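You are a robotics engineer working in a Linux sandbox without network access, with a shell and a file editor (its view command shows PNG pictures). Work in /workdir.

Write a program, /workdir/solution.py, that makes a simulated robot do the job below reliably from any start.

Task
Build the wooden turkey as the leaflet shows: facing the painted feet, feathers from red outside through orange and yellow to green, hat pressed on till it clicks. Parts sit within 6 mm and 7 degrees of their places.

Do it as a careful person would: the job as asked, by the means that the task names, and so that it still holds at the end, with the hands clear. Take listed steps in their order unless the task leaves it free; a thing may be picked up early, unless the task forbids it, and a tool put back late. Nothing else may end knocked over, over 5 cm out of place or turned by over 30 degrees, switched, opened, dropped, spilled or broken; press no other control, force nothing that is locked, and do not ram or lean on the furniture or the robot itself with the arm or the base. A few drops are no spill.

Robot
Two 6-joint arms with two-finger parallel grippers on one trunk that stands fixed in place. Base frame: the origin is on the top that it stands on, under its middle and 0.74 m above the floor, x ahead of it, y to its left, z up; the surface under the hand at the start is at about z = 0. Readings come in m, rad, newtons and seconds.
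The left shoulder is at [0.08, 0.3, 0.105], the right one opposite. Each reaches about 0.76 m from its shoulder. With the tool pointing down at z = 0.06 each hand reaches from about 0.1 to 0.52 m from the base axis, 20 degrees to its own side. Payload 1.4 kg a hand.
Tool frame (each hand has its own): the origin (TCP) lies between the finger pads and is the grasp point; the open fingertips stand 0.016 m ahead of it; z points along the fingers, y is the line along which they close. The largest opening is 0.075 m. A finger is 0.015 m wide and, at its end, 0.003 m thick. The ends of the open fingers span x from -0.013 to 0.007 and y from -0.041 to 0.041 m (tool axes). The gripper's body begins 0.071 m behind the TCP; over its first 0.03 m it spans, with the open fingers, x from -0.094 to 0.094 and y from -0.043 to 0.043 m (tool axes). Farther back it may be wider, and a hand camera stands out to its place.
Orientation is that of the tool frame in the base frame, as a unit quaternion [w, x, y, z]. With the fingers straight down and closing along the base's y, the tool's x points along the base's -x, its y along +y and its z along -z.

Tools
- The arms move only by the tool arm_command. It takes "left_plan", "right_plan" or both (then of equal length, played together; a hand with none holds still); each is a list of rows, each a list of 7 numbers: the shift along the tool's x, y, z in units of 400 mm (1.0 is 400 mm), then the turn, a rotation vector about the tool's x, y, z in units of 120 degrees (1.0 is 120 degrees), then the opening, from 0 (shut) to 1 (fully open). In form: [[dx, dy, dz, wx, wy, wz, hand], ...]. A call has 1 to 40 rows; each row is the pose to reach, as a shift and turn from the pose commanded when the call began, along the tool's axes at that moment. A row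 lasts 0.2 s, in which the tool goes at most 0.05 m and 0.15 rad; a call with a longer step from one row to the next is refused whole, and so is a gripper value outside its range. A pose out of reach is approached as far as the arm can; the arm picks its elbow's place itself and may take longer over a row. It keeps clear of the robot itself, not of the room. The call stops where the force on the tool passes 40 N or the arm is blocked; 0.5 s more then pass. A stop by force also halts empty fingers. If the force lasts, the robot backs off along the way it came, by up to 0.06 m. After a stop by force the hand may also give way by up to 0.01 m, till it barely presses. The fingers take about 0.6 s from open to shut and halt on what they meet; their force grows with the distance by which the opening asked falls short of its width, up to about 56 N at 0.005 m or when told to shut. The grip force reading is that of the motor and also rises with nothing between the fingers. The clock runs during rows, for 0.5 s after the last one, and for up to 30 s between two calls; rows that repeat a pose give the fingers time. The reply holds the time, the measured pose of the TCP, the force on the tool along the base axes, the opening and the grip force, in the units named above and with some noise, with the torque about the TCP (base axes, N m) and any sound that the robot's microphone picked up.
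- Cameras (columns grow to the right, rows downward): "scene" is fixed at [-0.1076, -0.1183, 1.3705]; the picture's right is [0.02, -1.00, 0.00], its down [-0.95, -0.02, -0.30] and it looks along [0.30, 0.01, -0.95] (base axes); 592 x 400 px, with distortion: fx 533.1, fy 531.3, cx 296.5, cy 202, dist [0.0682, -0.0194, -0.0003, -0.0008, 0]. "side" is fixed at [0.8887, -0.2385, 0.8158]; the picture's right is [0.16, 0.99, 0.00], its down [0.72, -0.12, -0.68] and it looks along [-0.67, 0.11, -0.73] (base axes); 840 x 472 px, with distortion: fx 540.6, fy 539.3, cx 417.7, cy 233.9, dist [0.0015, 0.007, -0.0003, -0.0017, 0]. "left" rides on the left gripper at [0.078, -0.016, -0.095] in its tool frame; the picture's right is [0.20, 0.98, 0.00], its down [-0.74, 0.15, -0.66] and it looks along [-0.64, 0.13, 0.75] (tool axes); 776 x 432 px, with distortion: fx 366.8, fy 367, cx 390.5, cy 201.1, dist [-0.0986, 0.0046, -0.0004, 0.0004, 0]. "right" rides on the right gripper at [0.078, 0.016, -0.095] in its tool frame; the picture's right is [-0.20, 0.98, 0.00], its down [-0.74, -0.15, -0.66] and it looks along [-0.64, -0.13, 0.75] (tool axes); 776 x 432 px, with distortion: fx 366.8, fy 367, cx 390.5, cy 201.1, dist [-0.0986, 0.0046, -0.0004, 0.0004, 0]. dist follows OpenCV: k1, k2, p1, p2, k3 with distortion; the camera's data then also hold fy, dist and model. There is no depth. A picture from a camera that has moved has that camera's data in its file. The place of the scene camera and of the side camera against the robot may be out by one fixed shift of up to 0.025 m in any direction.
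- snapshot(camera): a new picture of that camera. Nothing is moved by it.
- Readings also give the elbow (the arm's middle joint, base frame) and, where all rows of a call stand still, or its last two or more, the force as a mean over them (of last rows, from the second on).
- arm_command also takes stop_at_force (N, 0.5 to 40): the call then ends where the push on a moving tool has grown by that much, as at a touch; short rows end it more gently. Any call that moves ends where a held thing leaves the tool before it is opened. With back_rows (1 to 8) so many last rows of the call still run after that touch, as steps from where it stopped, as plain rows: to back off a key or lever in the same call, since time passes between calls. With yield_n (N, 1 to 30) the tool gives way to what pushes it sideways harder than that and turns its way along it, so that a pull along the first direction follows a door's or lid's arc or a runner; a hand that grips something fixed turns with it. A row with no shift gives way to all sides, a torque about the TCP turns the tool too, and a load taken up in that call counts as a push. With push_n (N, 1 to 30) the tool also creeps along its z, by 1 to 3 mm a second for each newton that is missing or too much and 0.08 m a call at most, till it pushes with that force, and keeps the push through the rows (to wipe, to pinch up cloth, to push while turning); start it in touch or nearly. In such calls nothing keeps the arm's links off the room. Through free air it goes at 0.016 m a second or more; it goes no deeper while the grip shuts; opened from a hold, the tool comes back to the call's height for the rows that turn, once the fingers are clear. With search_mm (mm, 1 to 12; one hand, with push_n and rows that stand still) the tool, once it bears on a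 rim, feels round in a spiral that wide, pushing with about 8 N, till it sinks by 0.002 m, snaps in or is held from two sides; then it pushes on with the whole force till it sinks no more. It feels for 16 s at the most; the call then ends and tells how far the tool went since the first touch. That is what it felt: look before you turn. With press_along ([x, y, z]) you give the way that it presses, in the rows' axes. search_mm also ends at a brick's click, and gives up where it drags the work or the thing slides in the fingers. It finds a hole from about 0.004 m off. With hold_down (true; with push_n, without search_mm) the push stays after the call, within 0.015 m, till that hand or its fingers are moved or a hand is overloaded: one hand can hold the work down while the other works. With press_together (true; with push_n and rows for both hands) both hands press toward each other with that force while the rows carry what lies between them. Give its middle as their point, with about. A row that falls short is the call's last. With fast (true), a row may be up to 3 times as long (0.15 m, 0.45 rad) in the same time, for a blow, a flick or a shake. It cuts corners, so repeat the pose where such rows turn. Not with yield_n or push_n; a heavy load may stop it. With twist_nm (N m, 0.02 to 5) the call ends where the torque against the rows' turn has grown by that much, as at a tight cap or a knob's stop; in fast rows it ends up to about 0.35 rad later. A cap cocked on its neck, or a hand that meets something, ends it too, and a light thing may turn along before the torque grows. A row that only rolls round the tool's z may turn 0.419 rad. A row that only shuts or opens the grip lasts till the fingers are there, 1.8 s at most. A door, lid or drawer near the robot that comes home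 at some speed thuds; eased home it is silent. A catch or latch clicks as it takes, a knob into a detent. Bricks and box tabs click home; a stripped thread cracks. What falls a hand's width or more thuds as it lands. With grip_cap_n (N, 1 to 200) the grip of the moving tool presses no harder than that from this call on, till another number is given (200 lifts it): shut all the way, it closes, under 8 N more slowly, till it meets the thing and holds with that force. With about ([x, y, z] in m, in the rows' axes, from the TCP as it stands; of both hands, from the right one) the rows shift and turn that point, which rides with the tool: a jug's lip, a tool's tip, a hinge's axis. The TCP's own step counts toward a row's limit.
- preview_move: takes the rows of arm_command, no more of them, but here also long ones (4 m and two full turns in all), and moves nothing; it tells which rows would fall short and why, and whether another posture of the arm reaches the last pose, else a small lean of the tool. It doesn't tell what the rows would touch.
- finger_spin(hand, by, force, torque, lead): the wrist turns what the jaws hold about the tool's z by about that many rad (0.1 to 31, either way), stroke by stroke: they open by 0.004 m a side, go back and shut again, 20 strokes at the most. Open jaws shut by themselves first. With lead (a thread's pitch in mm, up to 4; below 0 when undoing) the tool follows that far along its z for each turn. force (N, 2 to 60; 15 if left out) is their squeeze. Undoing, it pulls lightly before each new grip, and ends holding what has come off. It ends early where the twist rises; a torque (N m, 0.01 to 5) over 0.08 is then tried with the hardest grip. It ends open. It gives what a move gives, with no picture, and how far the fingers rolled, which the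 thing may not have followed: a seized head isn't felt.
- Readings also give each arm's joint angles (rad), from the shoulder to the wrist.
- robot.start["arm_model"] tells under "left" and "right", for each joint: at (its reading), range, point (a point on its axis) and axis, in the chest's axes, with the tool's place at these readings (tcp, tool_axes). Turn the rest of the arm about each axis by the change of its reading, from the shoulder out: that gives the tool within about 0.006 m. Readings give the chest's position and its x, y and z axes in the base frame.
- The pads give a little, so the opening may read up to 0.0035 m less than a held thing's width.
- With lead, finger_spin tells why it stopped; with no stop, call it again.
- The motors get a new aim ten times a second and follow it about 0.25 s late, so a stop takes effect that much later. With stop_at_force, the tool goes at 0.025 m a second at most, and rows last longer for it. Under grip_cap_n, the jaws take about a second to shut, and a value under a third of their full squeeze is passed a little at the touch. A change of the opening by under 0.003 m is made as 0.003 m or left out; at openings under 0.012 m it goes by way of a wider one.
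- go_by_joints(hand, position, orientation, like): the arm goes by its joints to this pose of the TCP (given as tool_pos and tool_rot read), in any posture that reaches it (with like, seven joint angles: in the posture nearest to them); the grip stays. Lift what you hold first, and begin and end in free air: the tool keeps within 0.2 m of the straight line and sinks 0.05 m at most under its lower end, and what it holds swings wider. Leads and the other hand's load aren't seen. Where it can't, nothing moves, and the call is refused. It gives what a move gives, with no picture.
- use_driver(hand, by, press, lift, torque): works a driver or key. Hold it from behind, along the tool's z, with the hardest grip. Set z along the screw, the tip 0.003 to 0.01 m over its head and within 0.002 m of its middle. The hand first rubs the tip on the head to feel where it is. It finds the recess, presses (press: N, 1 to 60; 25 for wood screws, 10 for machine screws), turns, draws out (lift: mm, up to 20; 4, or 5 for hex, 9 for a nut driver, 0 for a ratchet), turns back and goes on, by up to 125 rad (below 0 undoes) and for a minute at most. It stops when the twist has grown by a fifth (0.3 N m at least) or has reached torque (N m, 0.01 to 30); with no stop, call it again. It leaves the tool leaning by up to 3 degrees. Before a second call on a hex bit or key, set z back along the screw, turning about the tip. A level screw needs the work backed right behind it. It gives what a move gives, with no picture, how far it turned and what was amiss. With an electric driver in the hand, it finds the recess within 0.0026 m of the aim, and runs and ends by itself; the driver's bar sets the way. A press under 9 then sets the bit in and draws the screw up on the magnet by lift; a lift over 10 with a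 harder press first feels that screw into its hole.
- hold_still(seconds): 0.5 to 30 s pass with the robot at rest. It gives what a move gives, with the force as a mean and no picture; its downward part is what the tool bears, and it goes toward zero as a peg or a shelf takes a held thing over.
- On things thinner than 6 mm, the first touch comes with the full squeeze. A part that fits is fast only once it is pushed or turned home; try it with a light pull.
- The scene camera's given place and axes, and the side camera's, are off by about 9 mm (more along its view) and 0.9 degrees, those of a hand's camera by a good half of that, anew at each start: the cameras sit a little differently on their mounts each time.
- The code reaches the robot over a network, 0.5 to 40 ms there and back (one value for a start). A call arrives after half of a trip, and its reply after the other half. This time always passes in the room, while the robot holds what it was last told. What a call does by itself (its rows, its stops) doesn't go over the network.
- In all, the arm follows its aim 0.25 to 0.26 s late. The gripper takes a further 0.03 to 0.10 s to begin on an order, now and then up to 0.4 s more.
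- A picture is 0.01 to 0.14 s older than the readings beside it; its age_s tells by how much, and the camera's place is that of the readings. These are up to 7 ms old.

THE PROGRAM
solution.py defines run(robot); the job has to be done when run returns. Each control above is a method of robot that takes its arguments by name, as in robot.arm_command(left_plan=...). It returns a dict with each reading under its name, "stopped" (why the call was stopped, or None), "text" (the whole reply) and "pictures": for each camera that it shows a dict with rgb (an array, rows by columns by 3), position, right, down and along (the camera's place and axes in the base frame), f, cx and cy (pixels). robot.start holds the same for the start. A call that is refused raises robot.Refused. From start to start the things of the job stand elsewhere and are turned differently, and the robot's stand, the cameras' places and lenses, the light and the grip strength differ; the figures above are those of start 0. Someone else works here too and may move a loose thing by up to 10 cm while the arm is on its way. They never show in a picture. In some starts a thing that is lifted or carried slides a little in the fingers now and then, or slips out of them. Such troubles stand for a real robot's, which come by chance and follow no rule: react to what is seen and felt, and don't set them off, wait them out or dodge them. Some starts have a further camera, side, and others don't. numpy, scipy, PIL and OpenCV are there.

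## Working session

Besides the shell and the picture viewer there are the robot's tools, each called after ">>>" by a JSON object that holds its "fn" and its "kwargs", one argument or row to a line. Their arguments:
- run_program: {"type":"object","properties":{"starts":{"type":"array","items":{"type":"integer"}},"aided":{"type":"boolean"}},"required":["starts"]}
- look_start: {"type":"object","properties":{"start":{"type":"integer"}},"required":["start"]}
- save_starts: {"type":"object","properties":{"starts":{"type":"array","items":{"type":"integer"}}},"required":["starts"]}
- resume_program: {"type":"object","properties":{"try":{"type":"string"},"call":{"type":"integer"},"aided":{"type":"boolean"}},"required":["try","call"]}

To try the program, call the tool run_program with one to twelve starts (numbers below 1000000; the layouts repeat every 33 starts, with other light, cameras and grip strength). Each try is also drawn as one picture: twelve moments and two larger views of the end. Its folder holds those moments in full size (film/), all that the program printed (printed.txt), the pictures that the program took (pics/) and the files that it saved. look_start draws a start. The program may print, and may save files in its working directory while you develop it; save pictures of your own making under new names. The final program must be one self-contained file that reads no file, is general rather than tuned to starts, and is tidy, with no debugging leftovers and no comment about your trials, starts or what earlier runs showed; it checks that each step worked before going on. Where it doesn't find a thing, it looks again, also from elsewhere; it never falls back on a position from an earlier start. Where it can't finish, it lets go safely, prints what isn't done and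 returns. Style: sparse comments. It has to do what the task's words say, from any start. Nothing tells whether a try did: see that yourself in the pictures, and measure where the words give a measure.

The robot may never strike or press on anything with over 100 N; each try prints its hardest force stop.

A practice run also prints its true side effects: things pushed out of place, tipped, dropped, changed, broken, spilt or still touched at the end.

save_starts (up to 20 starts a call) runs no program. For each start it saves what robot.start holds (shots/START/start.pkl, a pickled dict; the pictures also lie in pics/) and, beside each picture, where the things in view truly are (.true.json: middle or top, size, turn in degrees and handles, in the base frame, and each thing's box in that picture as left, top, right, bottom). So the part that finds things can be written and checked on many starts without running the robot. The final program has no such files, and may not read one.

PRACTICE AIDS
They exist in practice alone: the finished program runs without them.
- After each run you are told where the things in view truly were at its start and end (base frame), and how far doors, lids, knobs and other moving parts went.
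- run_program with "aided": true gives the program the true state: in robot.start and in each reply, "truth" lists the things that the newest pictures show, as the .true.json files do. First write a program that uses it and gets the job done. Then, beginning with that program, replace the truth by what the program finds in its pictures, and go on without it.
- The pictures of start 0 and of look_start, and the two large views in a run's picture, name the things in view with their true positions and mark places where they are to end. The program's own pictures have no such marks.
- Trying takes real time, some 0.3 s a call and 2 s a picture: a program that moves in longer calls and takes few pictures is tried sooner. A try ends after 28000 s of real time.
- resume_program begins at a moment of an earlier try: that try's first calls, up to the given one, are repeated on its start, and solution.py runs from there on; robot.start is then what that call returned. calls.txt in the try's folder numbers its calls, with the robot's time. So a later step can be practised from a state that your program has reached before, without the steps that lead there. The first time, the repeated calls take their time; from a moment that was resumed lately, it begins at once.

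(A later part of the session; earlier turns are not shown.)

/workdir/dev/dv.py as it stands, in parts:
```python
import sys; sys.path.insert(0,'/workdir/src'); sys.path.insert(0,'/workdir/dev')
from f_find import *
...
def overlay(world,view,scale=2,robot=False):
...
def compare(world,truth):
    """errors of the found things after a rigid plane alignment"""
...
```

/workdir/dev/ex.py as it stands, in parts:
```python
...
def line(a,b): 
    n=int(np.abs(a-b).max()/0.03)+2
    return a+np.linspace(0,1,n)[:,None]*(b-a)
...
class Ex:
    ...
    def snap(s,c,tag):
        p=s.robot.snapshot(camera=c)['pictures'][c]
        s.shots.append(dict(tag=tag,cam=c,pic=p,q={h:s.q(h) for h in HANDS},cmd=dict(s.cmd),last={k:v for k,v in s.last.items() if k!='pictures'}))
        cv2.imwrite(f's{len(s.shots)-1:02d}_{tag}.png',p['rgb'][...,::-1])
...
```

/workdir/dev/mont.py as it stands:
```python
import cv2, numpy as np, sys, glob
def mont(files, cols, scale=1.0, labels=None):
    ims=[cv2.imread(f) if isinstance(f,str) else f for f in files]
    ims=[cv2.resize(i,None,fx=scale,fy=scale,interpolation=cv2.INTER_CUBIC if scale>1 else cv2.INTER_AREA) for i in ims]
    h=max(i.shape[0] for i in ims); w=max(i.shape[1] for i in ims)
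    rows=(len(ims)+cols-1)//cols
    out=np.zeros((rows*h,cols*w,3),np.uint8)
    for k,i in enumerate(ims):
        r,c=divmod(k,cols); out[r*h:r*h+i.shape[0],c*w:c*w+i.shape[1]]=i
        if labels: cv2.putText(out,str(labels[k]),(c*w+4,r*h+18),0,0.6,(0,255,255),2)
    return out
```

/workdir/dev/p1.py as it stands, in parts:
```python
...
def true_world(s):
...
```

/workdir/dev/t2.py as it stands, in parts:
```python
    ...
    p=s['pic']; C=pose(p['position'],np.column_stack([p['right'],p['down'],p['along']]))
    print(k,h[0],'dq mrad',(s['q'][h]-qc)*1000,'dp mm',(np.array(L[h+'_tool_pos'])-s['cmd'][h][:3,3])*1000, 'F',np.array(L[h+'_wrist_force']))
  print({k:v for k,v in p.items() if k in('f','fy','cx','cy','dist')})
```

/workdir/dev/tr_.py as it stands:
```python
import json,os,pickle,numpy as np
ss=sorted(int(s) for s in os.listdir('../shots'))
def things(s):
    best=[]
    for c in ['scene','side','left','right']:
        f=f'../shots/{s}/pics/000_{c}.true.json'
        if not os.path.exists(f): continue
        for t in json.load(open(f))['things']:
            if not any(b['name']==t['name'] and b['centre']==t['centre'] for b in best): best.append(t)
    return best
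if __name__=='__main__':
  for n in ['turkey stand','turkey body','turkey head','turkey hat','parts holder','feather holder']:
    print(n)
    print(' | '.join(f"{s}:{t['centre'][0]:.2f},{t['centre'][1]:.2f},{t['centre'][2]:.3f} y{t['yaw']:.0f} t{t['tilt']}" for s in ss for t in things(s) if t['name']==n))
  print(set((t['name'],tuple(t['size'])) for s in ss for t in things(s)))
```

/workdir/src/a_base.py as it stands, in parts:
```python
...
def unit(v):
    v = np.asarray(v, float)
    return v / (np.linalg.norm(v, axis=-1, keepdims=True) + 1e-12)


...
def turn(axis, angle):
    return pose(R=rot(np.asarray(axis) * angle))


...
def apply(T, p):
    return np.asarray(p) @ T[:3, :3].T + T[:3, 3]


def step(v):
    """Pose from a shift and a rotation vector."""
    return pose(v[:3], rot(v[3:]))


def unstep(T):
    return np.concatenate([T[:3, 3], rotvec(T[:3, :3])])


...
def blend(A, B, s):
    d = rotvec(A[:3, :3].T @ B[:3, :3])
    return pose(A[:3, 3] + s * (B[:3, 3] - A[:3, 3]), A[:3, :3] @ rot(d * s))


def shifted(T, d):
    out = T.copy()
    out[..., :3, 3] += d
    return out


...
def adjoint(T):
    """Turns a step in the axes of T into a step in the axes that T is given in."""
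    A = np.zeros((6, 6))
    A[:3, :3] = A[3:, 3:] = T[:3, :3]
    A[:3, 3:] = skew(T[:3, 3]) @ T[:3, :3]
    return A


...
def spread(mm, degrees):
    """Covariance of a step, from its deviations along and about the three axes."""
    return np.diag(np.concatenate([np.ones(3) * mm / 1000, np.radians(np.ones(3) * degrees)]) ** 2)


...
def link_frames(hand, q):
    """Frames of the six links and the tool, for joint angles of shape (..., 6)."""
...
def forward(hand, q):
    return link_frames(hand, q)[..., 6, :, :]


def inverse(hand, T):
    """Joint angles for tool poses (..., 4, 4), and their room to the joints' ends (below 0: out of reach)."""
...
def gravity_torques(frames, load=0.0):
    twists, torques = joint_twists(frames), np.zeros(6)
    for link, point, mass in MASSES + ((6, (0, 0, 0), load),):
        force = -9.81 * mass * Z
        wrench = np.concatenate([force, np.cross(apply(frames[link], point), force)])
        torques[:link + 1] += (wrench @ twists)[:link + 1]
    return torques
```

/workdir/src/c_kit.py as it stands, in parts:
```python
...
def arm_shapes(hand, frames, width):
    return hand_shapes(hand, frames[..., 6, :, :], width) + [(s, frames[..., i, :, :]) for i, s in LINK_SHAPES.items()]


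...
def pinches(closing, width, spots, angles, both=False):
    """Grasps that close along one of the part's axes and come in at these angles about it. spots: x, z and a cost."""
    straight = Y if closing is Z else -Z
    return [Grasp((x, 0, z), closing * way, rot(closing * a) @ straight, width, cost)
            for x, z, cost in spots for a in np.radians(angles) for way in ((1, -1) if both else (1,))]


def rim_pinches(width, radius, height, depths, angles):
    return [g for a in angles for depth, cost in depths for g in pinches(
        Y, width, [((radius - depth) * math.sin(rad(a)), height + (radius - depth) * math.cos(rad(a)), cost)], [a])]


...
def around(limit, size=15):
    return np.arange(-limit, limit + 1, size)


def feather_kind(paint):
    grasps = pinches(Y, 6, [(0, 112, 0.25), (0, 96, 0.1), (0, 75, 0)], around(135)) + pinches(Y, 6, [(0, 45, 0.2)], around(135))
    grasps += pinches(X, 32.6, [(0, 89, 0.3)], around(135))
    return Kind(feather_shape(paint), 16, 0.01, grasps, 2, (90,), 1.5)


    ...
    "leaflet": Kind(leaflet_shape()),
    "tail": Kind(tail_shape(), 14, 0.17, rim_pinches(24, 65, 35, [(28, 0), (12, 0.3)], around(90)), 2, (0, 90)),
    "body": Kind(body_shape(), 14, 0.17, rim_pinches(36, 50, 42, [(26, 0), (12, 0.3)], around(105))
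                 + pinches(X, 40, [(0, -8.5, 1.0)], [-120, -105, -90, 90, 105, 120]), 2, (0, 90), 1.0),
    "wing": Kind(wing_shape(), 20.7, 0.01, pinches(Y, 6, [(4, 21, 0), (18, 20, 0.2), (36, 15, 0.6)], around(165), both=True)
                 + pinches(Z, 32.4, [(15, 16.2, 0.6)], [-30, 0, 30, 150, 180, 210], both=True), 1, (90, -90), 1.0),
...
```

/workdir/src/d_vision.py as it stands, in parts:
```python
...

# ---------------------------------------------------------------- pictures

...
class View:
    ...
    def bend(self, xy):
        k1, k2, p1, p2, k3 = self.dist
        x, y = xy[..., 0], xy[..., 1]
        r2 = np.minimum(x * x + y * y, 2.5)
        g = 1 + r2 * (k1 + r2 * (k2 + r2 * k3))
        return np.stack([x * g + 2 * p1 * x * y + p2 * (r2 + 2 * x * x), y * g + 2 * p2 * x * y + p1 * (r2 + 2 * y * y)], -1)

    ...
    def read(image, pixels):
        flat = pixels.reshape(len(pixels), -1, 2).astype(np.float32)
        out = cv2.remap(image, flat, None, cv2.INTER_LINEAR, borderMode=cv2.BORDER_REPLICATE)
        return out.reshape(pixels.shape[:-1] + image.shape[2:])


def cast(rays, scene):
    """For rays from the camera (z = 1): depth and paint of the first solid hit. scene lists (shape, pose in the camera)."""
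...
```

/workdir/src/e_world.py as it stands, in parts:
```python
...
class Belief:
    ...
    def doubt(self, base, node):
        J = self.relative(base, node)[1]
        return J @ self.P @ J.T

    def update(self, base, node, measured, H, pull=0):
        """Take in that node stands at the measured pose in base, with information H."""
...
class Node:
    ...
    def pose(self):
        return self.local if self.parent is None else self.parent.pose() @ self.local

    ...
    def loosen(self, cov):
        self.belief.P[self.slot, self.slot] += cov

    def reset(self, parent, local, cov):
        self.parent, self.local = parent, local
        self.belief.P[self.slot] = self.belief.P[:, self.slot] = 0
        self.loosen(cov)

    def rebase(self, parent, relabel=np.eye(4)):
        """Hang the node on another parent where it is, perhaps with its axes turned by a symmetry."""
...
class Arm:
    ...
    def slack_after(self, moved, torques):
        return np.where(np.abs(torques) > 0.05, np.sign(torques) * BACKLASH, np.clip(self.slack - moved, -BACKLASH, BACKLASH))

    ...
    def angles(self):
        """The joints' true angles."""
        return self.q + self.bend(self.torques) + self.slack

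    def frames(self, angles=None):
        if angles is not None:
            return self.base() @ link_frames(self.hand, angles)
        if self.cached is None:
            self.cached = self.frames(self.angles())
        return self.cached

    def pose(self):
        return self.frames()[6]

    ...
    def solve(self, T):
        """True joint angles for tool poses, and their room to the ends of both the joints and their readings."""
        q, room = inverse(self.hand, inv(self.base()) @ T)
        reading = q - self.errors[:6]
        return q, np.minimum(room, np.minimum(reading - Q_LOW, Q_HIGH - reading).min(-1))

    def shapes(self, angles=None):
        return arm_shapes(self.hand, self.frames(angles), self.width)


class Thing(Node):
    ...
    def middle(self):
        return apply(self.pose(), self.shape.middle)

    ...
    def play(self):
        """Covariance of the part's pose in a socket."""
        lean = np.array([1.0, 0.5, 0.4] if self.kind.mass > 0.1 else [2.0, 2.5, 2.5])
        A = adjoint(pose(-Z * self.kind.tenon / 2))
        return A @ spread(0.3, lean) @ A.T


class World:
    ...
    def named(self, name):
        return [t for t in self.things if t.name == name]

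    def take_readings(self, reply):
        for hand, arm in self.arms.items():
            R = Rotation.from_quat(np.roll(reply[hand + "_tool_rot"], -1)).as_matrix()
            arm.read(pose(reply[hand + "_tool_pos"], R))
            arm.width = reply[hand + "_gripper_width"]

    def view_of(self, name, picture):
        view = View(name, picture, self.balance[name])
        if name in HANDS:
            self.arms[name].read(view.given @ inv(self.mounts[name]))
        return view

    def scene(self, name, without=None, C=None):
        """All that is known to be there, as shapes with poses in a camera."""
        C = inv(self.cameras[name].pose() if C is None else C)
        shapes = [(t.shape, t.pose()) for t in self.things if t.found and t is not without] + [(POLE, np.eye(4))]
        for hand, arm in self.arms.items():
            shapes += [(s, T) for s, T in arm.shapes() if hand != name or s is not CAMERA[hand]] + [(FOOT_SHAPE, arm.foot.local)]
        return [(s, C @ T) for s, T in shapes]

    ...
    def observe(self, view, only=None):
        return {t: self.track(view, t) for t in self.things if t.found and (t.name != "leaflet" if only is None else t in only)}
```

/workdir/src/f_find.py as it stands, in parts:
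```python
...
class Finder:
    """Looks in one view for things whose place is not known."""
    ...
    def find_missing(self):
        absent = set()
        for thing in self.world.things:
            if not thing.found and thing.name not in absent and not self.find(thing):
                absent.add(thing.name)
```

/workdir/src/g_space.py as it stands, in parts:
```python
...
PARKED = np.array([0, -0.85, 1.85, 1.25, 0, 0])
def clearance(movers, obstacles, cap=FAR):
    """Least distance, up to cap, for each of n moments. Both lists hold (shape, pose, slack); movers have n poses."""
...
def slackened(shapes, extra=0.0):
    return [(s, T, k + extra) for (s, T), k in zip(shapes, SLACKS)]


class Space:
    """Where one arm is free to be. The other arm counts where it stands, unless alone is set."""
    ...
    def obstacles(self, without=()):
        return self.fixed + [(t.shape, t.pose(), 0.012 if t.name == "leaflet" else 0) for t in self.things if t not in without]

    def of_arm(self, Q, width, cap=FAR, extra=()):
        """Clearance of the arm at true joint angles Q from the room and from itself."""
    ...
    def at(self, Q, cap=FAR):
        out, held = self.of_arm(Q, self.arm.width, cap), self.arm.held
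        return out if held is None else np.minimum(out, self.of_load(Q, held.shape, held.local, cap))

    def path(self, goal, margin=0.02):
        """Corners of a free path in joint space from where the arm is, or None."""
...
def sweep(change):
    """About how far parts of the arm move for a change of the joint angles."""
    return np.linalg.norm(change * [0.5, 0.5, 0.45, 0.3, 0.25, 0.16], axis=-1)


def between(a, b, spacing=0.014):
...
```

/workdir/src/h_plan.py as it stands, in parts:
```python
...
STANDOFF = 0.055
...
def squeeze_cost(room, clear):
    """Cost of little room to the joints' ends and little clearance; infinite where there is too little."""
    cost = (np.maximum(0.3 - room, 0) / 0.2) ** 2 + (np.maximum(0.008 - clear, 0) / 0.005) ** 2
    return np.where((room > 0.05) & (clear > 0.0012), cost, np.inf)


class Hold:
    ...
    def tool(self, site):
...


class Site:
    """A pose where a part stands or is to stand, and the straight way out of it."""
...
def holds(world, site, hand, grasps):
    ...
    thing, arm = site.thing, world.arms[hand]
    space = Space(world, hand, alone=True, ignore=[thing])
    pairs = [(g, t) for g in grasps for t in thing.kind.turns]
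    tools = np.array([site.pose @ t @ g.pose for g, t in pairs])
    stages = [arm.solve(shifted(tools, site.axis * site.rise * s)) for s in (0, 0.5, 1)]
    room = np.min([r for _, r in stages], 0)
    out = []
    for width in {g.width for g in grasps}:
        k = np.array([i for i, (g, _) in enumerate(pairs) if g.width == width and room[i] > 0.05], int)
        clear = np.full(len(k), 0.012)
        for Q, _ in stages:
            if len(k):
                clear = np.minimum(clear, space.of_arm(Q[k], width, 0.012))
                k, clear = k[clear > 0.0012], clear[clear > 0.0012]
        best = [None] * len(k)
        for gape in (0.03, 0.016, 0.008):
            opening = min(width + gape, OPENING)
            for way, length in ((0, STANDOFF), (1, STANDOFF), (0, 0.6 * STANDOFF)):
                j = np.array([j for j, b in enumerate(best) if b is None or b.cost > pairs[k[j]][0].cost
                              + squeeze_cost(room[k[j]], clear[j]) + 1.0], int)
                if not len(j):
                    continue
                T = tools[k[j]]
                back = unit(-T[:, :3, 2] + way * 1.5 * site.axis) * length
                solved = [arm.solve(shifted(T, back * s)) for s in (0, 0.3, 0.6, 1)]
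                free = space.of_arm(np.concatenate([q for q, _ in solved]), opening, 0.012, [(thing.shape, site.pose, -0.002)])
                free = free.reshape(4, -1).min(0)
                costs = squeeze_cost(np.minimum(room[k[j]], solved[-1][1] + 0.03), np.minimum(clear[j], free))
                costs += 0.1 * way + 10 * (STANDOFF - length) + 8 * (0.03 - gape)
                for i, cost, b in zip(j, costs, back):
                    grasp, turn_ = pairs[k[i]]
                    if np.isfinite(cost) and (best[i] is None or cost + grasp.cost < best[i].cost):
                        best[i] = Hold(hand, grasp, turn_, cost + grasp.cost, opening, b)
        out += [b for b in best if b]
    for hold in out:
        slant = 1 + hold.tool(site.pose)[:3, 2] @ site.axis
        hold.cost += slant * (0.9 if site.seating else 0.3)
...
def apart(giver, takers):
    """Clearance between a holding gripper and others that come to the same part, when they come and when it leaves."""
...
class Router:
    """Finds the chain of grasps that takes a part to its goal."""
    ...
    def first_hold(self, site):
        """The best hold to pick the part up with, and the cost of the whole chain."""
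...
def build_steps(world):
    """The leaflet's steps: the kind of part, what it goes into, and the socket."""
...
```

```bash
cd /workdir/dev; cat > p2.py <<'E'
from p1 import *
def why(w,hand,Q,width,thing):
    sp=Space(w,hand,True,[thing]); out=[]
    sh=slackened(sp.arm.shapes(Q[None]) if 0 else arm_shapes(hand,sp.arm.frames(Q[None]),width))
    nm=['tip','tip','mid','mid','root','root','palm','cam','l1','l2','l3']; on=['table','pole','foot2','wallL','wallR','back']+[t.name for t in sp.things]
    for a,m in zip(nm,sh):
        for b,o in zip(on,sp.obstacles()):
            c=clearance([m],[o],0.012)[0]
            if c<0.006: out.append(f'{a}-{b} {c*1000:.0f}')
    return out,round(sp.of_arm(Q[None],width)[0]*1000)
if __name__=='__main__':
    s,k=int(sys.argv[1]),int(sys.argv[2]); w=true_world(s)
    for i,(name,owner,so) in enumerate(build_steps(w)):
        t=[t for t in w.named(name) if not t.placed][0]
        if i==k: break
        t.reset(owner,so,t.play()); t.placed=True
    site=Site(t,owner.pose()@so,True,True) if len(sys.argv)<4 else Site(t,t.pose(),name not in('body','head','hat'))
    for hand in HANDS:
        L=[]
        for g in t.kind.grasps:
            for j,tu in enumerate(t.kind.turns):
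                T=site.pose@tu@g.pose; (q,r),(q2,r2)=w.arms[hand].solve(T),w.arms[hand].solve(shifted(T,site.axis*site.rise))
                L.append((min(r,r2),g,j,q,q2))
        L.sort(key=lambda l:-l[0])
        for r,g,j,q,q2 in L[:12]:
            if r>-0.1: print(hand,'room %.2f'%r,g.pose[:3,3]*1000,'z',(g.pose[:3,2]*10).round(),'w',g.width,j,q2,why(w,hand,q,g.width,t))
E
python p2.py 1 0
```

```text
left room 0.68 [-51.2   0.   48.7] z [10.  0. -3.] w 0.024 0 [-0.7  0.4  2.  -0.5  0.5  0.1] (['palm-yellow -6', 'cam-table 2', 'cam-quiver -12', 'cam-yellow 4', 'l2-red -3', 'l2-yellow 0', 'l3-yellow -12', 'l3-red -4', 'l3-yellow -1'], -6)
left room 0.65 [-35.7   0.   44.6] z [10.  0. -3.] w 0.024 0 [-0.7  0.5  1.9 -0.5  0.4  0.1] (['palm-yellow -4', 'cam-table -2', 'cam-quiver -1', 'l2-red -2', 'l3-yellow -6', 'l3-red -7', 'l3-yellow 1'], -4)
left room 0.51 [-45.9   0.   61.5] z [ 9.  0. -5.] w 0.024 0 [-0.7  0.4  1.7  0.1  0.4  0.2] (['cam-yellow -5'], -5)
left room 0.49 [-32.    0.   53.5] z [ 9.  0. -5.] w 0.024 0 [-0.8  0.5  1.6  0.   0.4  0.2] ([], 8)
left room 0.33 [-37.   0.  35.] z [10.  0. -0.] w 0.024 0 [-0.7  0.6  2.1 -1.1  0.5  0. ] (['palm-yellow -7', 'palm-red 2', 'cam-table -37', 'l2-red -1', 'l2-yellow 2', 'l2-red -7', 'l2-yellow -12', 'l3-red 5', 'l3-yellow -8', 'l3-red -6', 'l3-yellow -11'], -7)
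left room 0.29 [-53.   0.  35.] z [10.  0. -0.] w 0.024 0 [-0.7  0.5  2.2 -1.1  0.5  0. ] (['palm-yellow -7', 'palm-red -7', 'cam-table -37', 'cam-quiver -4', 'l2-red -4', 'l2-red -9', 'l2-yellow -11', 'l3-red 1', 'l3-yellow -9', 'l3-red -10', 'l3-yellow -11'], -7)
left room 0.27 [-37.5   0.   72.5] z [ 7.  0. -7.] w 0.024 0 [-0.8  0.6  1.2  0.6  0.3  0.3] (['cam-yellow -4'], -4)
left room 0.25 [-26.2   0.   61.2] z [ 7.  0. -7.] w 0.024 0 [-0.8  0.7  1.1  0.6  0.3  0.3] ([], 7)
right room 0.04 [ 0.  0. 72.] z [  0.   0. -10.] w 0.024 1 [ 0.5  0.6  1.1  1.5 -0.  -1.5] ([], 30)
right room 0.04 [ 0.  0. 72.] z [  0.   0. -10.] w 0.024 0 [ 0.3  0.6  1.1  1.5 -0.   1.5] ([], 30)
right room 0.02 [ 9.6  0.  70.7] z [ -3.   0. -10.] w 0.024 1 [ 0.6  0.6  1.1  1.5  0.3 -1.3] ([], 30)
right room 0.02 [-9.6  0.  70.7] z [  3.   0. -10.] w 0.024 0 [0.4 0.6 1.1 1.5 0.3 1.6] ([], 30)
right room 0.02 [ 9.6  0.  70.7] z [ -3.   0. -10.] w 0.024 0 [ 0.2  0.6  1.   1.5 -0.3  1.3] ([], 30)
right room 0.02 [-9.6  0.  70.7] z [  3.   0. -10.] w 0.024 1 [ 0.4  0.6  1.1  1.5 -0.3 -1.6] ([], 30)
right room -0.03 [18.5  0.  67. ] z [-5.  0. -9.] w 0.024 1 [ 0.7  0.7  1.   1.6  0.5 -1.2] ([], 30)
right room -0.03 [ 0.  0. 88.] z [  0.   0. -10.] w 0.024 1 [ 0.5  0.6  1.   1.6 -0.  -1.5] ([], 30)
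right room -0.03 [ 0.  0. 88.] z [  0.   0. -10.] w 0.024 0 [ 0.3  0.6  1.   1.6 -0.   1.5] ([], 30)
right room -0.04 [18.5  0.  67. ] z [-5.  0. -9.] w 0.024 0 [ 0.1  0.7  1.   1.6 -0.5  1.2] ([], 30)
right room -0.05 [-18.5   0.   67. ] z [ 5.  0. -9.] w 0.024 0 [0.5 0.6 1.  1.6 0.5 1.7] ([], 30)
right room -0.05 [13.7  0.  86.2] z [ -3.   0. -10.] w 0.024 1 [ 0.6  0.7  1.   1.6  0.3 -1.3] ([], 30)
```

```bash
cd /workdir; python - <<'E'
s=open('src/c_kit.py').read()
s=s.replace("rim_pinches(24, 65, 35, [(28, 0), (12, 0.3)], around(90))","rim_pinches(24, 65, 35, [(58, 0.2), (42, 0), (26, 0.05), (10, 0.3)], around(90))")
s=s.replace("rim_pinches(36, 50, 42, [(26, 0), (12, 0.3)], around(105))","rim_pinches(36, 50, 42, [(56, 0.2), (40, 0), (24, 0.05), (10, 0.3)], around(105))")
s=s.replace("[(4, 21, 0), (18, 20, 0.2), (36, 15, 0.6)]","[(-3, 19, 0.1), (4, 21, 0), (18, 20, 0.2), (33, 17, 0.5), (48, 14, 0.7)]")
s=s.replace("grasps = pinches(Y, 6, [(0, 112, 0.25), (0, 96, 0.1), (0, 75, 0)], around(135)) + pinches(Y, 6, [(0, 45, 0.2)], around(135))","grasps = pinches(Y, 6, [(0, 114, 0.3), (0, 98, 0.15), (0, 82, 0.05), (0, 66, 0), (0, 42, 0.15)], around(135))")
s=s.replace("pinches(X, 32.6, [(0, 89, 0.3)], around(135))","pinches(X, 32.6, [(0, 89, 0.3)], around(135)) + pinches(X, 22.5, [(0, 42, 0.5)], around(135))")
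open('src/c_kit.py','w').write(s)
s=open('src/h_plan.py').read()
s=s.replace("(room > 0.05) & (clear","(room > 0.03) & (clear").replace("room[i] > 0.05]","room[i] > 0.03]")
s=s.replace("((0, STANDOFF), (1, STANDOFF), (0, 0.6 * STANDOFF))","((0, STANDOFF), (1, STANDOFF), (0, 0.6 * STANDOFF), (6, STANDOFF), (1, 0.6 * STANDOFF))").replace("0.1 * way + 10","0.1 * min(way, 2) + 10")
open('src/h_plan.py','w').write(s)
E
cd dev; (python p1.py 0 1 2 3 4 5 6 8 9 10 11 12 13 14 15 > o1.txt &  python p1.py 16 17 18 20 21 22 23 24 25 27 28 29 30 40 52 > o2.txt; wait); cat o1.txt o2.txt
```

```text
 0 (0.33,-0.11,173) ta:R0.9 bo:R0.5 wi:R0.4 wi:R>6.2 he:Re1.8 ha:R0.5 re:L>6.0 re:Le1.0 or:L>7.0 or:R0.9 ye:R0.9 ye:R1.2 gr:R1.2 4s
 1 (0.40,-0.16,-68) ta:R2.3 bo:R1.3 wi:R>5.6 wi:R2.0 he:R>e6.1 ha:R1.9 re:Re1.0 re:Re0.9 or:L0.2 or:NONE(0,0) ye:L>4.1 ye:NONE(0,0) gr:NONE(0,0) 3s
 2 (0.37,-0.12,2) ta:R1.0 bo:R1.4 wi:R>5.1 wi:R0.5 he:R>e7.5 ha:R0.5 re:Le0.8 re:L>e6.6 or:L1.5 or:R1.2 ye:R>3.9 ye:NONE(0,0) gr:R>5.0 3s
 3 (0.24,-0.16,-87) ta:R1.2 bo:R0.6 wi:R3.8 wi:R2.1 he:R>e5.5 ha:R0.7 re:L0.3 re:Re1.8 or:L1.5 or:NONE(0,0) ye:R2.1 ye:NONE(0,0) gr:NONE(0,0) 3s
 4 (0.35,-0.21,-15) ta:R1.4 bo:R>e5.0 wi:R>5.7 wi:R0.8 he:NONE(3,18) ha:R0.5 re:L0.7 re:L>4.4 or:L1.2 or:R1.0 ye:R0.3 ye:R2.1 gr:R0.5 3s
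 5 (0.34,-0.22,-177) ta:R0.0 bo:R0.6 wi:R0.7 wi:R>5.1 he:R>e6.1 ha:R0.5 re:L>5.0 re:Le1.0 or:NONE(0,13) or:R0.8 ye:R0.4 ye:R0.3 gr:R0.3 3s
 6 (0.36,-0.16,128) ta:R0.2 bo:R1.1 wi:R>5.6 wi:R3.9 he:Re3.6 ha:R1.0 re:Re1.5 re:L0.1 or:L>7.2 or:L0.1 ye:NONE(0,0) ye:L0.5 gr:NONE(0,0) 3s
 8 (0.35,-0.09,-38) ta:R0.6 bo:R1.0 wi:R>5.0 wi:R1.5 he:NONE(5,6) ha:R0.5 re:Le0.8 re:L>7.1 or:L1.5 or:L>e6.0 ye:L1.9 ye:NONE(0,0) gr:L2.5 3s
 9 (0.33,-0.17,142) ta:R0.3 bo:R0.7 wi:R1.9 wi:R4.5 he:Re3.0 ha:R2.3 re:Re2.2 re:Le0.9 or:NONE(0,13) or:L0.2 ye:R>e5.8 ye:L0.5 gr:NONE(0,0) 3s
10 (0.37,-0.18,-57) ta:R0.9 bo:R1.9 wi:R>5.1 wi:R1.5 he:R>e5.8 ha:R0.5 re:L0.1 re:Re1.7 or:L0.2 or:R>e7.4 ye:L2.8 ye:NONE(0,0) gr:NONE(0,0) 3s
11 (0.36,-0.20,-8) ta:R0.2 bo:NONE(4,13) wi:R>4.8 wi:R4.7 he:NONE(3,15) ha:R1.4 re:L0.7 re:L>5.6 or:L1.5 or:R0.9 ye:R0.2 ye:R1.8 gr:R0.7 3s
12 (0.38,-0.15,118) ta:R0.6 bo:R1.4 wi:R>5.8 wi:R2.5 he:R>e5.4 ha:R0.8 re:Re1.0 re:L0.2 or:L>7.7 or:L0.1 ye:NONE(0,0) ye:L0.3 gr:NONE(0,0) 4s
13 (0.31,-0.17,85) ta:R0.2 bo:R1.2 wi:R>4.8 wi:R1.0 he:NONE(5,16) ha:R0.5 re:R>4.5 re:Le0.8 or:L>e5.7 or:L0.3 ye:NONE(0,0) ye:L1.8 gr:NONE(0,0) 4s
14 (0.21,-0.06,71) ta:R0.2 bo:R0.8 wi:R>5.1 wi:R1.2 he:NONE(11,9) ha:L0.5 re:L>4.8 re:Le0.7 or:L>5.4 or:L0.3 ye:R>4.5 ye:L1.2 gr:L2.4 4s
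15 (0.41,-0.08,-150) ta:R1.4 bo:R3.0 wi:R0.4 wi:R>5.6 he:R>e5.1 ha:R0.5 re:L>6.8 re:Le0.9 or:NONE(0,6) or:R0.5 ye:R1.4 ye:R>3.8 gr:R>4.1 3s
16 (0.24,-0.11,-32) ta:R0.9 bo:R1.1 wi:R>5.3 wi:R1.6 he:R>e5.2 ha:R0.5 re:R>4.4 re:L>6.0 or:L1.1 or:R2.7 ye:L1.5 ye:NONE(0,0) gr:L2.7 4s
17 (0.28,-0.17,162) ta:R0.2 bo:R0.8 wi:R1.5 wi:R3.8 he:Re1.9 ha:R1.4 re:L>5.0 re:Le2.8 or:NONE(0,14) or:L>5.5 ye:R>e5.5 ye:NONE(0,1) gr:R>e5.6 4s
18 (0.24,-0.04,4) ta:R0.6 bo:R0.7 wi:L>6.3 wi:R1.0 he:R>e5.3 ha:R0.5 re:R>8.2 re:R>4.8 or:NONE(0,0) or:L>e4.9 ye:NONE(0,2) ye:NONE(0,0) gr:NONE(0,2) 4s
20 (0.27,-0.16,-79) ta:R0.2 bo:R0.8 wi:R3.8 wi:R1.9 he:R>e4.3 ha:R0.5 re:Le1.3 re:Re1.7 or:L0.8 or:NONE(0,0) ye:L0.7 ye:NONE(0,0) gr:NONE(0,0) 4s
21 (0.29,-0.13,-83) ta:R0.2 bo:R0.6 wi:R2.2 wi:R2.8 he:R>e5.7 ha:L1.6 re:Le0.8 re:NONE(0,12) or:L1.0 or:NONE(0,0) ye:L1.9 ye:NONE(0,0) gr:NONE(0,0) 3s
22 (0.32,-0.14,-81) ta:R0.2 bo:R1.4 wi:R3.5 wi:R2.7 he:R>e5.4 ha:R0.6 re:Le1.0 re:R>4.0 or:L0.4 or:NONE(0,0) ye:L2.7 ye:NONE(0,0) gr:NONE(0,0) 3s
23 (0.32,-0.17,166) ta:R1.1 bo:R1.0 wi:R0.4 wi:R>5.1 he:Re2.4 ha:R2.8 re:L>5.9 re:Le1.2 or:NONE(0,13) or:R2.4 ye:R>e4.5 ye:NONE(0,9) gr:R1.6 3s
24 (0.31,-0.24,-90) ta:R0.2 bo:R0.9 wi:R>5.5 wi:R2.2 he:R>e5.0 ha:R0.5 re:L0.5 re:Re0.8 or:L0.2 or:NONE(0,0) ye:L>4.7 ye:NONE(0,0) gr:NONE(0,0) 3s
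25 (0.41,0.22,179) ta:L0.4 bo:L2.1 wi:L0.9 wi:L>4.8 he:Re2.1 ha:L0.5 re:L>e4.4 re:L0.2 or:L>4.2 or:L0.1 ye:L0.8 ye:L0.1 gr:L0.3 3s
27 (0.33,-0.22,170) ta:R0.2 bo:R0.9 wi:R0.4 wi:R>5.1 he:Re2.8 ha:R2.5 re:L>5.8 re:Le1.4 or:NONE(0,13) or:R0.9 ye:R>e4.4 ye:NONE(0,10) gr:R0.5 3s
28 (0.33,-0.18,-178) ta:R0.7 bo:R0.5 wi:R0.4 wi:R>4.8 he:Re2.6 ha:R0.5 re:L>5.3 re:Le1.7 or:NONE(0,13) or:R0.6 ye:R0.5 ye:R1.3 gr:R0.5 3s
29 (0.32,0.27,88) ta:L0.7 bo:L3.2 wi:R>6.7 wi:R0.4 he:L>e5.2 ha:L0.5 re:Le1.9 re:L>4.7 or:L>7.0 or:NONE(0,0) ye:NONE(0,2) ye:NONE(0,0) gr:NONE(0,0) 3s
30 (0.23,0.04,22) ta:R0.1 bo:L2.1 wi:R>5.6 wi:R>5.0 he:R>e5.8 ha:L0.6 re:L>e8.6 re:Le3.4 or:NONE(0,0) or:L>e5.4 ye:R>6.3 ye:NONE(0,0) gr:NONE(0,2) 4s
40 (0.18,-0.00,116) ta:R1.1 bo:R0.6 wi:L>6.0 wi:R0.4 he:L>e5.4 ha:L0.7 re:L>e4.9 re:Le3.1 or:L>e4.6 or:L0.7 ye:L>e4.0 ye:L1.2 gr:L0.9 3s
52 (0.18,0.02,112) ta:R0.8 bo:R0.8 wi:L>5.6 wi:R0.4 he:NONE(9,10) ha:L0.5 re:L>4.2 re:L>5.1 or:L>e4.5 or:L1.0 ye:L>e4.1 ye:L0.4 gr:L0.6 3s
```

```bash
cd /workdir; cat > src/i_pilot.py <<'E'
from h_plan import *

# ---------------------------------------------------------------- moving and looking

FRICTION = np.array([7, 17, 15, 13, 13, 10]) / 1000


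class Mishap(Exception):
    """A step did not work and has to be planned anew."""


class Pilot:
    """Moves the arms and keeps the world up to date."""

    def __init__(self, robot):
        self.robot, self.world = robot, World(robot.start)
        self.arms, self.reply = self.world.arms, robot.start
        self.aim = dict.fromkeys(HANDS)
        self.grip = {hand: min(1.0, arm.width / OPENING) for hand, arm in self.arms.items()}
        self.lead = {hand: np.array([-FRICTION, FRICTION]) for hand in HANDS}

    def look(self, camera, only=None):
        view = self.world.view_of(camera, self.robot.snapshot(camera=camera)["pictures"][camera])
        self.seen = self.world.observe(view, only)
        return view

    def took(self, reply):
        self.reply = reply
        self.world.take_readings(reply)

    def know_aim(self, hand):
        """Rows count from the commanded pose, which stops and presses change: set it anew."""
        if self.aim[hand] is None:
            T = forward(hand, self.arms[hand].q)
            self.took(self.robot.go_by_joints(hand=hand, position=T[:3, 3].tolist(),
                                              orientation=np.roll(Rotation.from_matrix(T[:3, :3]).as_quat(), 1).tolist()))
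            self.aim[hand] = T

    def rows(self, hand, poses, grips=None):
        steps = np.array([unstep(inv(self.aim[hand]) @ T) for T in poses]) / ([0.4] * 3 + [rad(120)] * 3)
        grips = np.full(len(poses), self.grip[hand]) if grips is None else grips
        return {hand + "_plan": np.column_stack([steps, grips]).tolist()}

    def send(self, hand, poses, grips=None, **options):
        """Command these poses, one a row. Raises Mishap where the robot would refuse them or was stopped."""
        for i in range(0, len(poses), 40):
            rows = self.rows(hand, poses[i:i + 40], grips if grips is None else grips[i:i + 40])
            if "every row is in reach" not in self.robot.preview_move(**rows)["text"]:
                raise Mishap(f"the {hand} arm cannot follow the way planned")
            self.took(self.robot.arm_command(**rows, **options))
            self.aim[hand], self.grip[hand] = poses[i:i + 40][-1], rows[hand + "_plan"][-1][6]
            if self.reply["stopped"]:
                self.aim[hand] = None
                raise Mishap(f"the {hand} arm was stopped: {self.reply['stopped']}")

    def commands(self, hand, Q):
        """Joint commands for a run of true angles, ahead of them by each joint's friction."""
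        arm = self.arms[hand]
        load = arm.held.kind.mass if arm.held else 0
        torques = np.array([gravity_torques(F, load) for F in link_frames(hand, Q)])
        ahead = np.vstack([Q[1:], Q[-1:]])
        way, anchor, out = np.zeros(6), arm.angles(), []
        for q, following, torque in zip(Q, ahead, torques):
            moves = np.abs(following - anchor) > 0.002
            way, anchor = np.where(moves, np.sign(following - anchor), way), np.where(moves, following, anchor)
            lead = np.where(way == 0, self.lead[hand].mean(0), self.lead[hand][(way > 0).astype(int), range(6)])
            out.append(q - arm.bend(torque) - arm.slack_after(way, torque) + lead)
        return np.clip(out, Q_LOW + 0.003, Q_HIGH - 0.003), way

    def paced(self, hand, commands, pace):
        """Poses along a run of joint commands, at most pace apart."""
        poses = forward(hand, np.concatenate([np.linspace(a, b, 6)[1:] for a, b in zip(
            [inverse(hand, self.aim[hand])[0], *commands], commands)]))
        out, last = [], self.aim[hand]
        for T, following in zip(poses, poses[1:]):
            distance, angle = gap(last, following)
            if distance > pace or angle > min(0.14, 4.5 * pace):
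                out.append(last := T)
        return out + [poses[-1]]

    def follow(self, hand, legs, pace, rest=3):
        """Go along runs of true joint angles, pausing between them."""
        self.know_aim(hand)
        arm, begin = self.arms[hand], self.aim[hand]
        commands, way = self.commands(hand, np.concatenate(legs))
        poses = []
        for leg in np.split(commands, np.cumsum([len(leg) for leg in legs])[:-1]):
            poses += self.paced(hand, leg, pace)
            poses.append(poses[-1])
            self.aim[hand] = poses[-1]
        self.aim[hand], before = begin, arm.q
        self.send(hand, poses + [poses[-1]] * (rest - 1))
        lag = commands[-1] - arm.q
        for j in np.flatnonzero((np.abs(legs[-1][-1] - legs[-1][0]) > 0.02) & (np.abs(arm.q - before) > 0.02)):
            lead = self.lead[hand][int(way[j] > 0)]
            lead[j] += 0.2 * np.clip(lag[j] - lead[j], -0.008, 0.008)

    def travel(self, hand, goal):
        """Go to true joint angles through free space."""
        for margin in (0.022, 0.012):
            corners = Space(self.world, hand).path(goal, margin)
            if corners:
                return self.follow(hand, [between(a, b, 0.008) for a, b in zip(corners, corners[1:])], 1.7 * margin)
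        raise Mishap(f"no free way for the {hand} arm")

    def angles_for(self, hand, T):
        q, room = self.arms[hand].solve(T)
        if np.min(room) < -0.04:
            raise Mishap(f"a pose is out of the {hand} arm's reach")
        return q

    def slide(self, hand, T, pace=0.008, rest=3):
        """Go to a true pose in a straight line."""
        start = self.arms[hand].pose()
        distance, angle = gap(start, T)
        poses = np.array([blend(start, T, s) for s in np.linspace(0, 1, int(max(distance, 0.2 * angle) / 0.003) + 2)])
        self.follow(hand, [self.angles_for(hand, poses)], pace, rest)

    def set_fingers(self, hand, width):
        self.know_aim(hand)
        grip = float(np.clip(width / OPENING, 0, 1))
        if abs(grip - self.grip[hand]) > 0.01:
            self.send(hand, [self.aim[hand]] * 3, np.full(3, grip))

    def park(self, hand):
        if sweep(self.arms[hand].angles() - PARKED) > 0.05:
            self.travel(hand, PARKED)

    def viewpoint(self, hand, target, near, far, merit=None):
        """True joint angles from which the hand's camera sees a point, best by merit(sight lines), or None."""
        world, arm, rng, count = self.world, self.arms[hand], self.world.rng, 4000
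        sight = unit(rng.normal(size=(count, 3)))
        sight[:, 2] = -np.abs(sight[:, 2])
        distance = rng.uniform(near, far, count)
        ray = unit(np.column_stack([rng.uniform(-0.35, 0.35, count), rng.uniform(-0.3, -0.12, count), np.ones(count)]))
        axes = []
        for z, y in ((sight, rng.normal(size=(count, 3))), (ray, Y)):
            x = unit(np.cross(y, z))
            axes.append(np.stack([x, np.cross(z, x), z], -1))
        C = np.tile(np.eye(4), (count, 1, 1))
        C[:, :3, :3], C[:, :3, 3] = axes[0] @ np.swapaxes(axes[1], 1, 2), target - sight * distance[:, None]
        Q, room = arm.solve(C @ inv(world.cameras[hand].local))
        cost = distance / near + 0.7 * sweep(Q - arm.angles()) - (merit(sight) if merit else -sight[:, 2])
        order = [k for k in np.argsort(cost) if room[k] > 0.1][:120]
        if not order:
            return None
        free = Space(world, hand).at(Q[order]) > 0.022
        solids = [(s, T) for s, T in world.scene(hand, C=np.eye(4)) if not any(s is own and np.allclose(T, U) for own, U in arm.shapes())]
        for k in np.array(order)[free]:
            to_camera = inv(C[k])
            P = apply(to_camera, target + np.vstack([np.eye(3), -np.eye(3)]) * 0.008)
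            if (cast(P / P[:, 2:], [(s, to_camera @ T) for s, T in solids])[0] > P[:, 2] - 0.03).all():
                return Q[k]
        return None
E
cat > src/j_job.py <<'E'
from i_pilot import *

# ---------------------------------------------------------------- the job


def other_hand(hand):
    return HANDS[hand == "left"]


class Builder(Pilot):
    def __init__(self, robot):
        super().__init__(robot)
        self.fixed_cameras = [name for name in self.world.cameras if name not in HANDS]

    def search_view(self, camera):
        view = self.look(camera)
        for thing in self.world.things:
            if thing.found and thing.misses >= 1 and thing.sightings < 2:
                thing.found = False
        Finder(self.world, view).find_missing()

    def survey(self):
        world = self.world
        for hand, arm in self.arms.items():
            raised = arm.angles() - 0.55 * np.eye(6)[1]
            self.follow(hand, [between(arm.angles(), raised), between(raised, PARKED)], 0.035)
        for camera in self.fixed_cameras:
            self.search_view(camera)
        for hand in HANDS:
            shoulder = FOOT[hand] * [1, 1, 0]
            holder = min((t for t in world.things[1:3] if t.found), key=lambda t: np.linalg.norm(t.middle() - shoulder))
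            for target in (holder, world.things[0]):
                q = self.viewpoint(hand, target.middle(), 0.3, 0.45)
                if q is not None:
                    self.travel(hand, q)
                    self.search_view(hand)
            self.park(hand)

    def site_of(self, thing):
        return Site(thing, thing.pose(), thing.parent is not None)

    def close_on(self, thing, hold):
        """Shut the fingers on a part and hang it on that hand."""
        hand, arm, world = hold.hand, self.arms[hold.hand], self.world
        self.set_fingers(hand, 0)
        if abs(arm.width - hold.grasp.width + 0.0015) > 0.0035:
            raise Mishap(f"the fingers shut to {arm.width * 1000:.0f} mm on the {thing.name}")
        holder = thing.parent
        thing.rebase(arm, hold.turn)
        arm.held, arm.grasp = thing, hold.grasp
        A = adjoint(inv(thing.local))
        thing.loosen(A @ spread(np.array([0.4, 2.5, 0.4]), np.array([2.5, 0.8, 2.5])) @ A.T)
        self.centre_in_hand(arm)

    def centre_in_hand(self, arm):
        """A gripped part lies midway between the pads and square to them."""
        thing, G = arm.held, arm.grasp.pose
        off = unstep(thing.local @ G)
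        square = step(off * [1, 0, 1, 0, 1, 0]) @ inv(G)
        lean = 0.3 if abs(G[1, 1]) > 0.9 and thing.name != "hat" else 3.0
        A = adjoint(thing.local)
        H = A.T @ np.diag([0, 1 / 0.0002 ** 2, 0, 1 / rad(lean) ** 2, 0, 1 / rad(lean) ** 2]) @ A
        self.world.belief.update(arm, thing, square, H)

    def reach_for(self, thing, hold):
        """From the standoff to the grasp, by the hand's own camera."""
        hand = hold.hand
        for share in (1, 0.4, 0):
            if share < 1:
                self.slide(hand, shifted(hold.tool(thing.pose()), hold.back * share))
            self.look(hand)
            if self.seen[thing] is False:
                raise Mishap(f"the {thing.name} is not where it was")
        if gap(self.arms[hand].pose(), hold.tool(thing.pose()))[0] > 0.002:
            self.slide(hand, hold.tool(thing.pose()))

    def pick(self, thing, hold):
        hand, arm = hold.hand, self.arms[hold.hand]
        self.park(other_hand(hand))
        self.set_fingers(hand, hold.opening)
        self.travel(hand, self.angles_for(hand, shifted(hold.tool(thing.pose()), hold.back)))
        self.reach_for(thing, hold)
        site = self.site_of(thing)
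        self.close_on(thing, hold)
        self.slide(hand, shifted(arm.pose(), site.axis * site.rise))
        self.look(hand)
E
cat > dev/dbg.py <<'E'
"""dev-only wrappers: logging, overlays, recording"""
import sys; sys.path.insert(0,'/workdir/src'); sys.path.insert(0,'/workdir/dev')
from j_job import *
import pickle,time,os,traceback
from dv import overlay,compare,tname
np.set_printoptions(precision=1,suppress=True,linewidth=200)
LOG=open('log.txt','a')
def log(*a): print(*a,file=LOG,flush=True)
class Rob:
    def __init__(s,robot): s.r=robot; s.start=robot.start; s.Refused=robot.Refused; s.n=0; s.rec=[]; s.t0=time.time(); s.spent=0
    def __getattr__(s,name):
        f=getattr(s.r,name)
        def call(**kw):
            t=time.time(); out=f(**kw); s.n+=1; s.spent+=time.time()-t
            if name=='preview_move':
                if 'every row' not in out['text']: log('  PREVIEW',out['text'][:400])
            elif name!='snapshot':
                if out['stopped'] or 'sound' in out['text'] or any(k in kw for k in('push_n','stop_at_force')): log('  REPLY',s.n,out['stopped'],'|',' / '.join(l for l in out['text'].split('\n') if not l.startswith(('left_','right_','chest','t:')))[:600])
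            if name!='preview_move': s.rec.append((s.n,name,kw,out))
            return out
        return call
class Dbg(Builder):
    pics=True
    def look(s,camera,only=None):
        v=super().look(camera,only); n=s.robot.n
        log(f'  look {n} {camera}',' '.join(f"{t.name}{'+' if r else '-' if r is False else '?'}{s.world.last[t]}" for t,r in s.seen.items() if s.world.last.get(t)))
        if s.pics: cv2.imwrite(f'v{n:04d}_{camera}.jpg',overlay(s.world,v,1.5),[1,88])
        return v
    def save(s,tag):
        r=s.robot; s.robot=None; pickle.dump(s,open(f'state_{tag}.pkl','wb')); s.robot=r; log('saved',tag,'call',r.n)
_track=World.track; _fit=World.fit
def fit(s,view,thing,extra=0):
    f=_fit(s,view,thing,extra)
    if not hasattr(s,'last'): s.last={}
    if f.size>=10: s.last[thing]=s.last.get(thing,'')+f'({f.support:.2f},{f.size:.0f},s{f.stray:.0f},x{f.surprise:.0f})'
    return f
def track(s,view,thing):
    if not hasattr(s,'last'): s.last={}
    s.last[thing]=''; return _track(s,view,thing)
World.fit=fit; World.track=track
def report(b,truth):
    out,W=compare(b.world,truth)
    log('missing',[t.name for t in b.world.things if not t.found],' '.join(f'{t.name}{e[0]}{e[1]:.1f},{e[2]:.1f}' for t,e in out.items()))
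def dump(b): pickle.dump(dict(start=b.robot.start,rec=b.robot.rec),open('rec.pkl','wb'))
E
cat > solution.py <<'E'
import sys; sys.path.insert(0,'/workdir/dev')
from dbg import *
def run(robot):
    b=Dbg(Rob(robot)); w=b.world
    try:
        b.survey(); report(b,robot.start['truth'])
        name,owner,so=build_steps(w)[0]; t=w.named(name)[0]
        r=Router(w,t,Site(t,owner.pose()@so,True,True)); h,c=r.first_hold(b.site_of(t))
        b.pick(t,h); arm=b.arms[h.hand]; end=r.ends[h.hand][h.grasp]
        def goal(up): return owner.pose()@so@pose(Z*up)@end.turn@inv(t.local)
        def where(): 
            e=unstep(inv(owner.pose()@so@end.turn)@t.pose()); log('part in socket',e[:3]*1000,np.degrees(e[3:]),'sd',np.sqrt(np.diag(w.belief.doubt(owner,t)))*1000,'cmd-q',(inverse(h.hand,b.aim[h.hand])[0]-arm.q)*1000 if b.aim[h.hand] is not None else '',b.reply[h.hand+'_wrist_force'])
        b.travel(h.hand,b.angles_for(h.hand,goal(0.028))); where(); b.look(h.hand); where()
        for up in (0.018,0.018,0.018):
            b.slide(h.hand,goal(up)); where(); b.look(h.hand); where()
        b.save('hover')
        rep=b.robot.arm_command(**b.rows(h.hand,[b.aim[h.hand]]*5),push_n=8,search_mm=4); b.took(rep); log(rep['text']); b.aim[h.hand]=None; where(); b.look(h.hand); where()
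        b.know_aim(h.hand); where()
        b.set_fingers(h.hand,end.opening); t.rebase(owner,end.turn); arm.held=None; t.loosen(t.play())
        b.slide(h.hand,shifted(arm.pose(),end.back)); b.look(h.hand); log(unstep(inv(so)@t.local)*1000)
        log(b.lead)
    except Exception: log(traceback.format_exc())
    dump(b); log('time',time.time()-b.robot.t0,b.robot.spent)
E
```

```text
(no output)
```

>>> {"fn": "run_program", "kwargs": {
  "starts": [0],
  "aided": true
}}

```text
start 0: the program ran to its end; ended at 12 s after 8 calls; force stops 0; side effects: none; picture: runs/012_start0/film.png
truly, at the start (base frame, m): turkey stand middle [0.328, -0.109, 0.013], turned 173.0 degrees; tail block middle [0.464, -0.456, 0.069], turned -95.0 degrees; turkey body middle [0.202, -0.429, 0.053], turned 127.0 degrees; turkey wing middle [0.316, -0.429, 0.032], turned 85.0 degrees; turkey wing middle [0.306, -0.537, 0.032], turned -95.0 degrees; turkey head middle [0.15, -0.488, 0.009], turned 29.0 degrees; red feather middle [0.235, 0.199, 0.076], turned -117.0 degrees; orange feather middle [0.351, 0.231, 0.076], turned -117.0 degrees; yellow feather middle [0.279, 0.086, 0.076], turned -117.0 degrees; green feather middle [0.253, 0.244, 0.076], turned -117.0 degrees; yellow feather middle [0.327, 0.183, 0.076], turned -117.0 degrees; orange feather middle [0.21, 0.151, 0.076], turned -117.0 degrees; red feather middle [0.303, 0.134, 0.076], turned -117.0 degrees; turkey hat middle [0.17, -0.149, 0.015], turned 123.0 degrees; feather holder middle [0.272, 0.18, 0.011], turned -117.0 degrees; parts holder middle [0.386, -0.49, 0.013], turned -95.0 degrees
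truly, at the end (base frame, m): turkey stand middle [0.328, -0.109, 0.013], turned 173.0 degrees; tail block middle [0.464, -0.456, 0.069], turned -95.0 degrees; turkey body middle [0.202, -0.429, 0.053], turned 127.0 degrees; turkey wing middle [0.316, -0.429, 0.032], turned 85.0 degrees; turkey wing middle [0.306, -0.537, 0.032], turned -95.0 degrees; turkey head middle [0.15, -0.488, 0.009], turned 29.0 degrees; red feather middle [0.235, 0.199, 0.076], turned -117.0 degrees; orange feather middle [0.351, 0.231, 0.076], turned -117.0 degrees; yellow feather middle [0.279, 0.086, 0.076], turned -117.0 degrees; green feather middle [0.253, 0.244, 0.076], turned -117.0 degrees; yellow feather middle [0.327, 0.183, 0.076], turned -117.0 degrees; orange feather middle [0.21, 0.151, 0.076], turned -117.0 degrees; red feather middle [0.303, 0.134, 0.076], turned -117.0 degrees; turkey hat middle [0.17, -0.149, 0.015], turned 123.0 degrees; feather holder middle [0.272, 0.18, 0.011], turned -117.0 degrees; parts holder middle [0.386, -0.49, 0.013], turned -95.0 degrees
```

```bash
cd /workdir/runs/012_start0; cat log.txt; cat calls.txt | cut -c1-200; cat printed.txt | head
```

```text
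  look 7 scene 
  look 8 side stand+(0.98,190,s10,x1) rack+(0.93,166,s2,x2) quiver+(1.00,111,s1,x1) tail+(0.93,98,s1,x0) wing?(0.54,48,s1,x1)(0.54,48,s1,x3) head?(0.44,66,s1,x10)(0.43,66,s3,x3) hat+(1.00,42,s0,x0) green+(0.95,60,s1,x1) red+(0.99,59,s1,x2) orange+(1.00,69,s1,x2) yellow+(0.97,63,s1,x0) red+(0.98,56,s1,x0) orange+(1.00,56,s1,x0) yellow+(0.97,70,s1,x1)
Traceback (most recent call last):
  File "solution.py", line 6, in run
    b.survey(); report(b,robot.start['truth'])
    ~~~~~~~~^^
  File "/workdir/src/j_job.py", line 35, in survey
    self.travel(hand, q)
    ~~~~~~~~~~~^^^^^^^^^
  File "/workdir/src/i_pilot.py", line 104, in travel
    raise Mishap(f"no free way for the {hand} arm")
i_pilot.Mishap: no free way for the left arm

time 16.233098030090332 8.647360801696777
1 1.0 s go_by_joints
2 1.0 s preview_move
3 4.3 s arm_command
4 5.1 s go_by_joints
5 5.1 s preview_move
6 8.4 s arm_command
7 8.5 s snapshot
8 12.2 s snapshot
```

```bash
cd /workdir/dev; cat > p3.py <<'E'
from p2 import *
w=true_world(0)
for h in HANDS:
    print(why(w,h,PARKED,0.075,None), w.arms[h].frames(PARKED)[:,:3,3]*1000)
E
python p3.py
```

```text
([], -1000) [[  60.   300.   105. ]
 [  80.   300.   105. ]
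 [-118.3  300.   279.2]
 [  55.4  300.   462.1]
 [ 113.   300.   415.6]
 [ 113.   300.   415.6]
 [ 214.7  300.   276.9]]
([], -1000) [[  60.  -300.   105. ]
 [  80.  -300.   105. ]
 [-118.3 -300.   279.2]
 [  55.4 -300.   462.1]
 [ 113.  -300.   415.6]
 [ 113.  -300.   415.6]
 [ 214.7 -300.   276.9]]
```

View /workdir/runs/012_start0/v0008_side.jpg

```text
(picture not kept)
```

View /workdir/runs/012_start0/v0007_scene.jpg

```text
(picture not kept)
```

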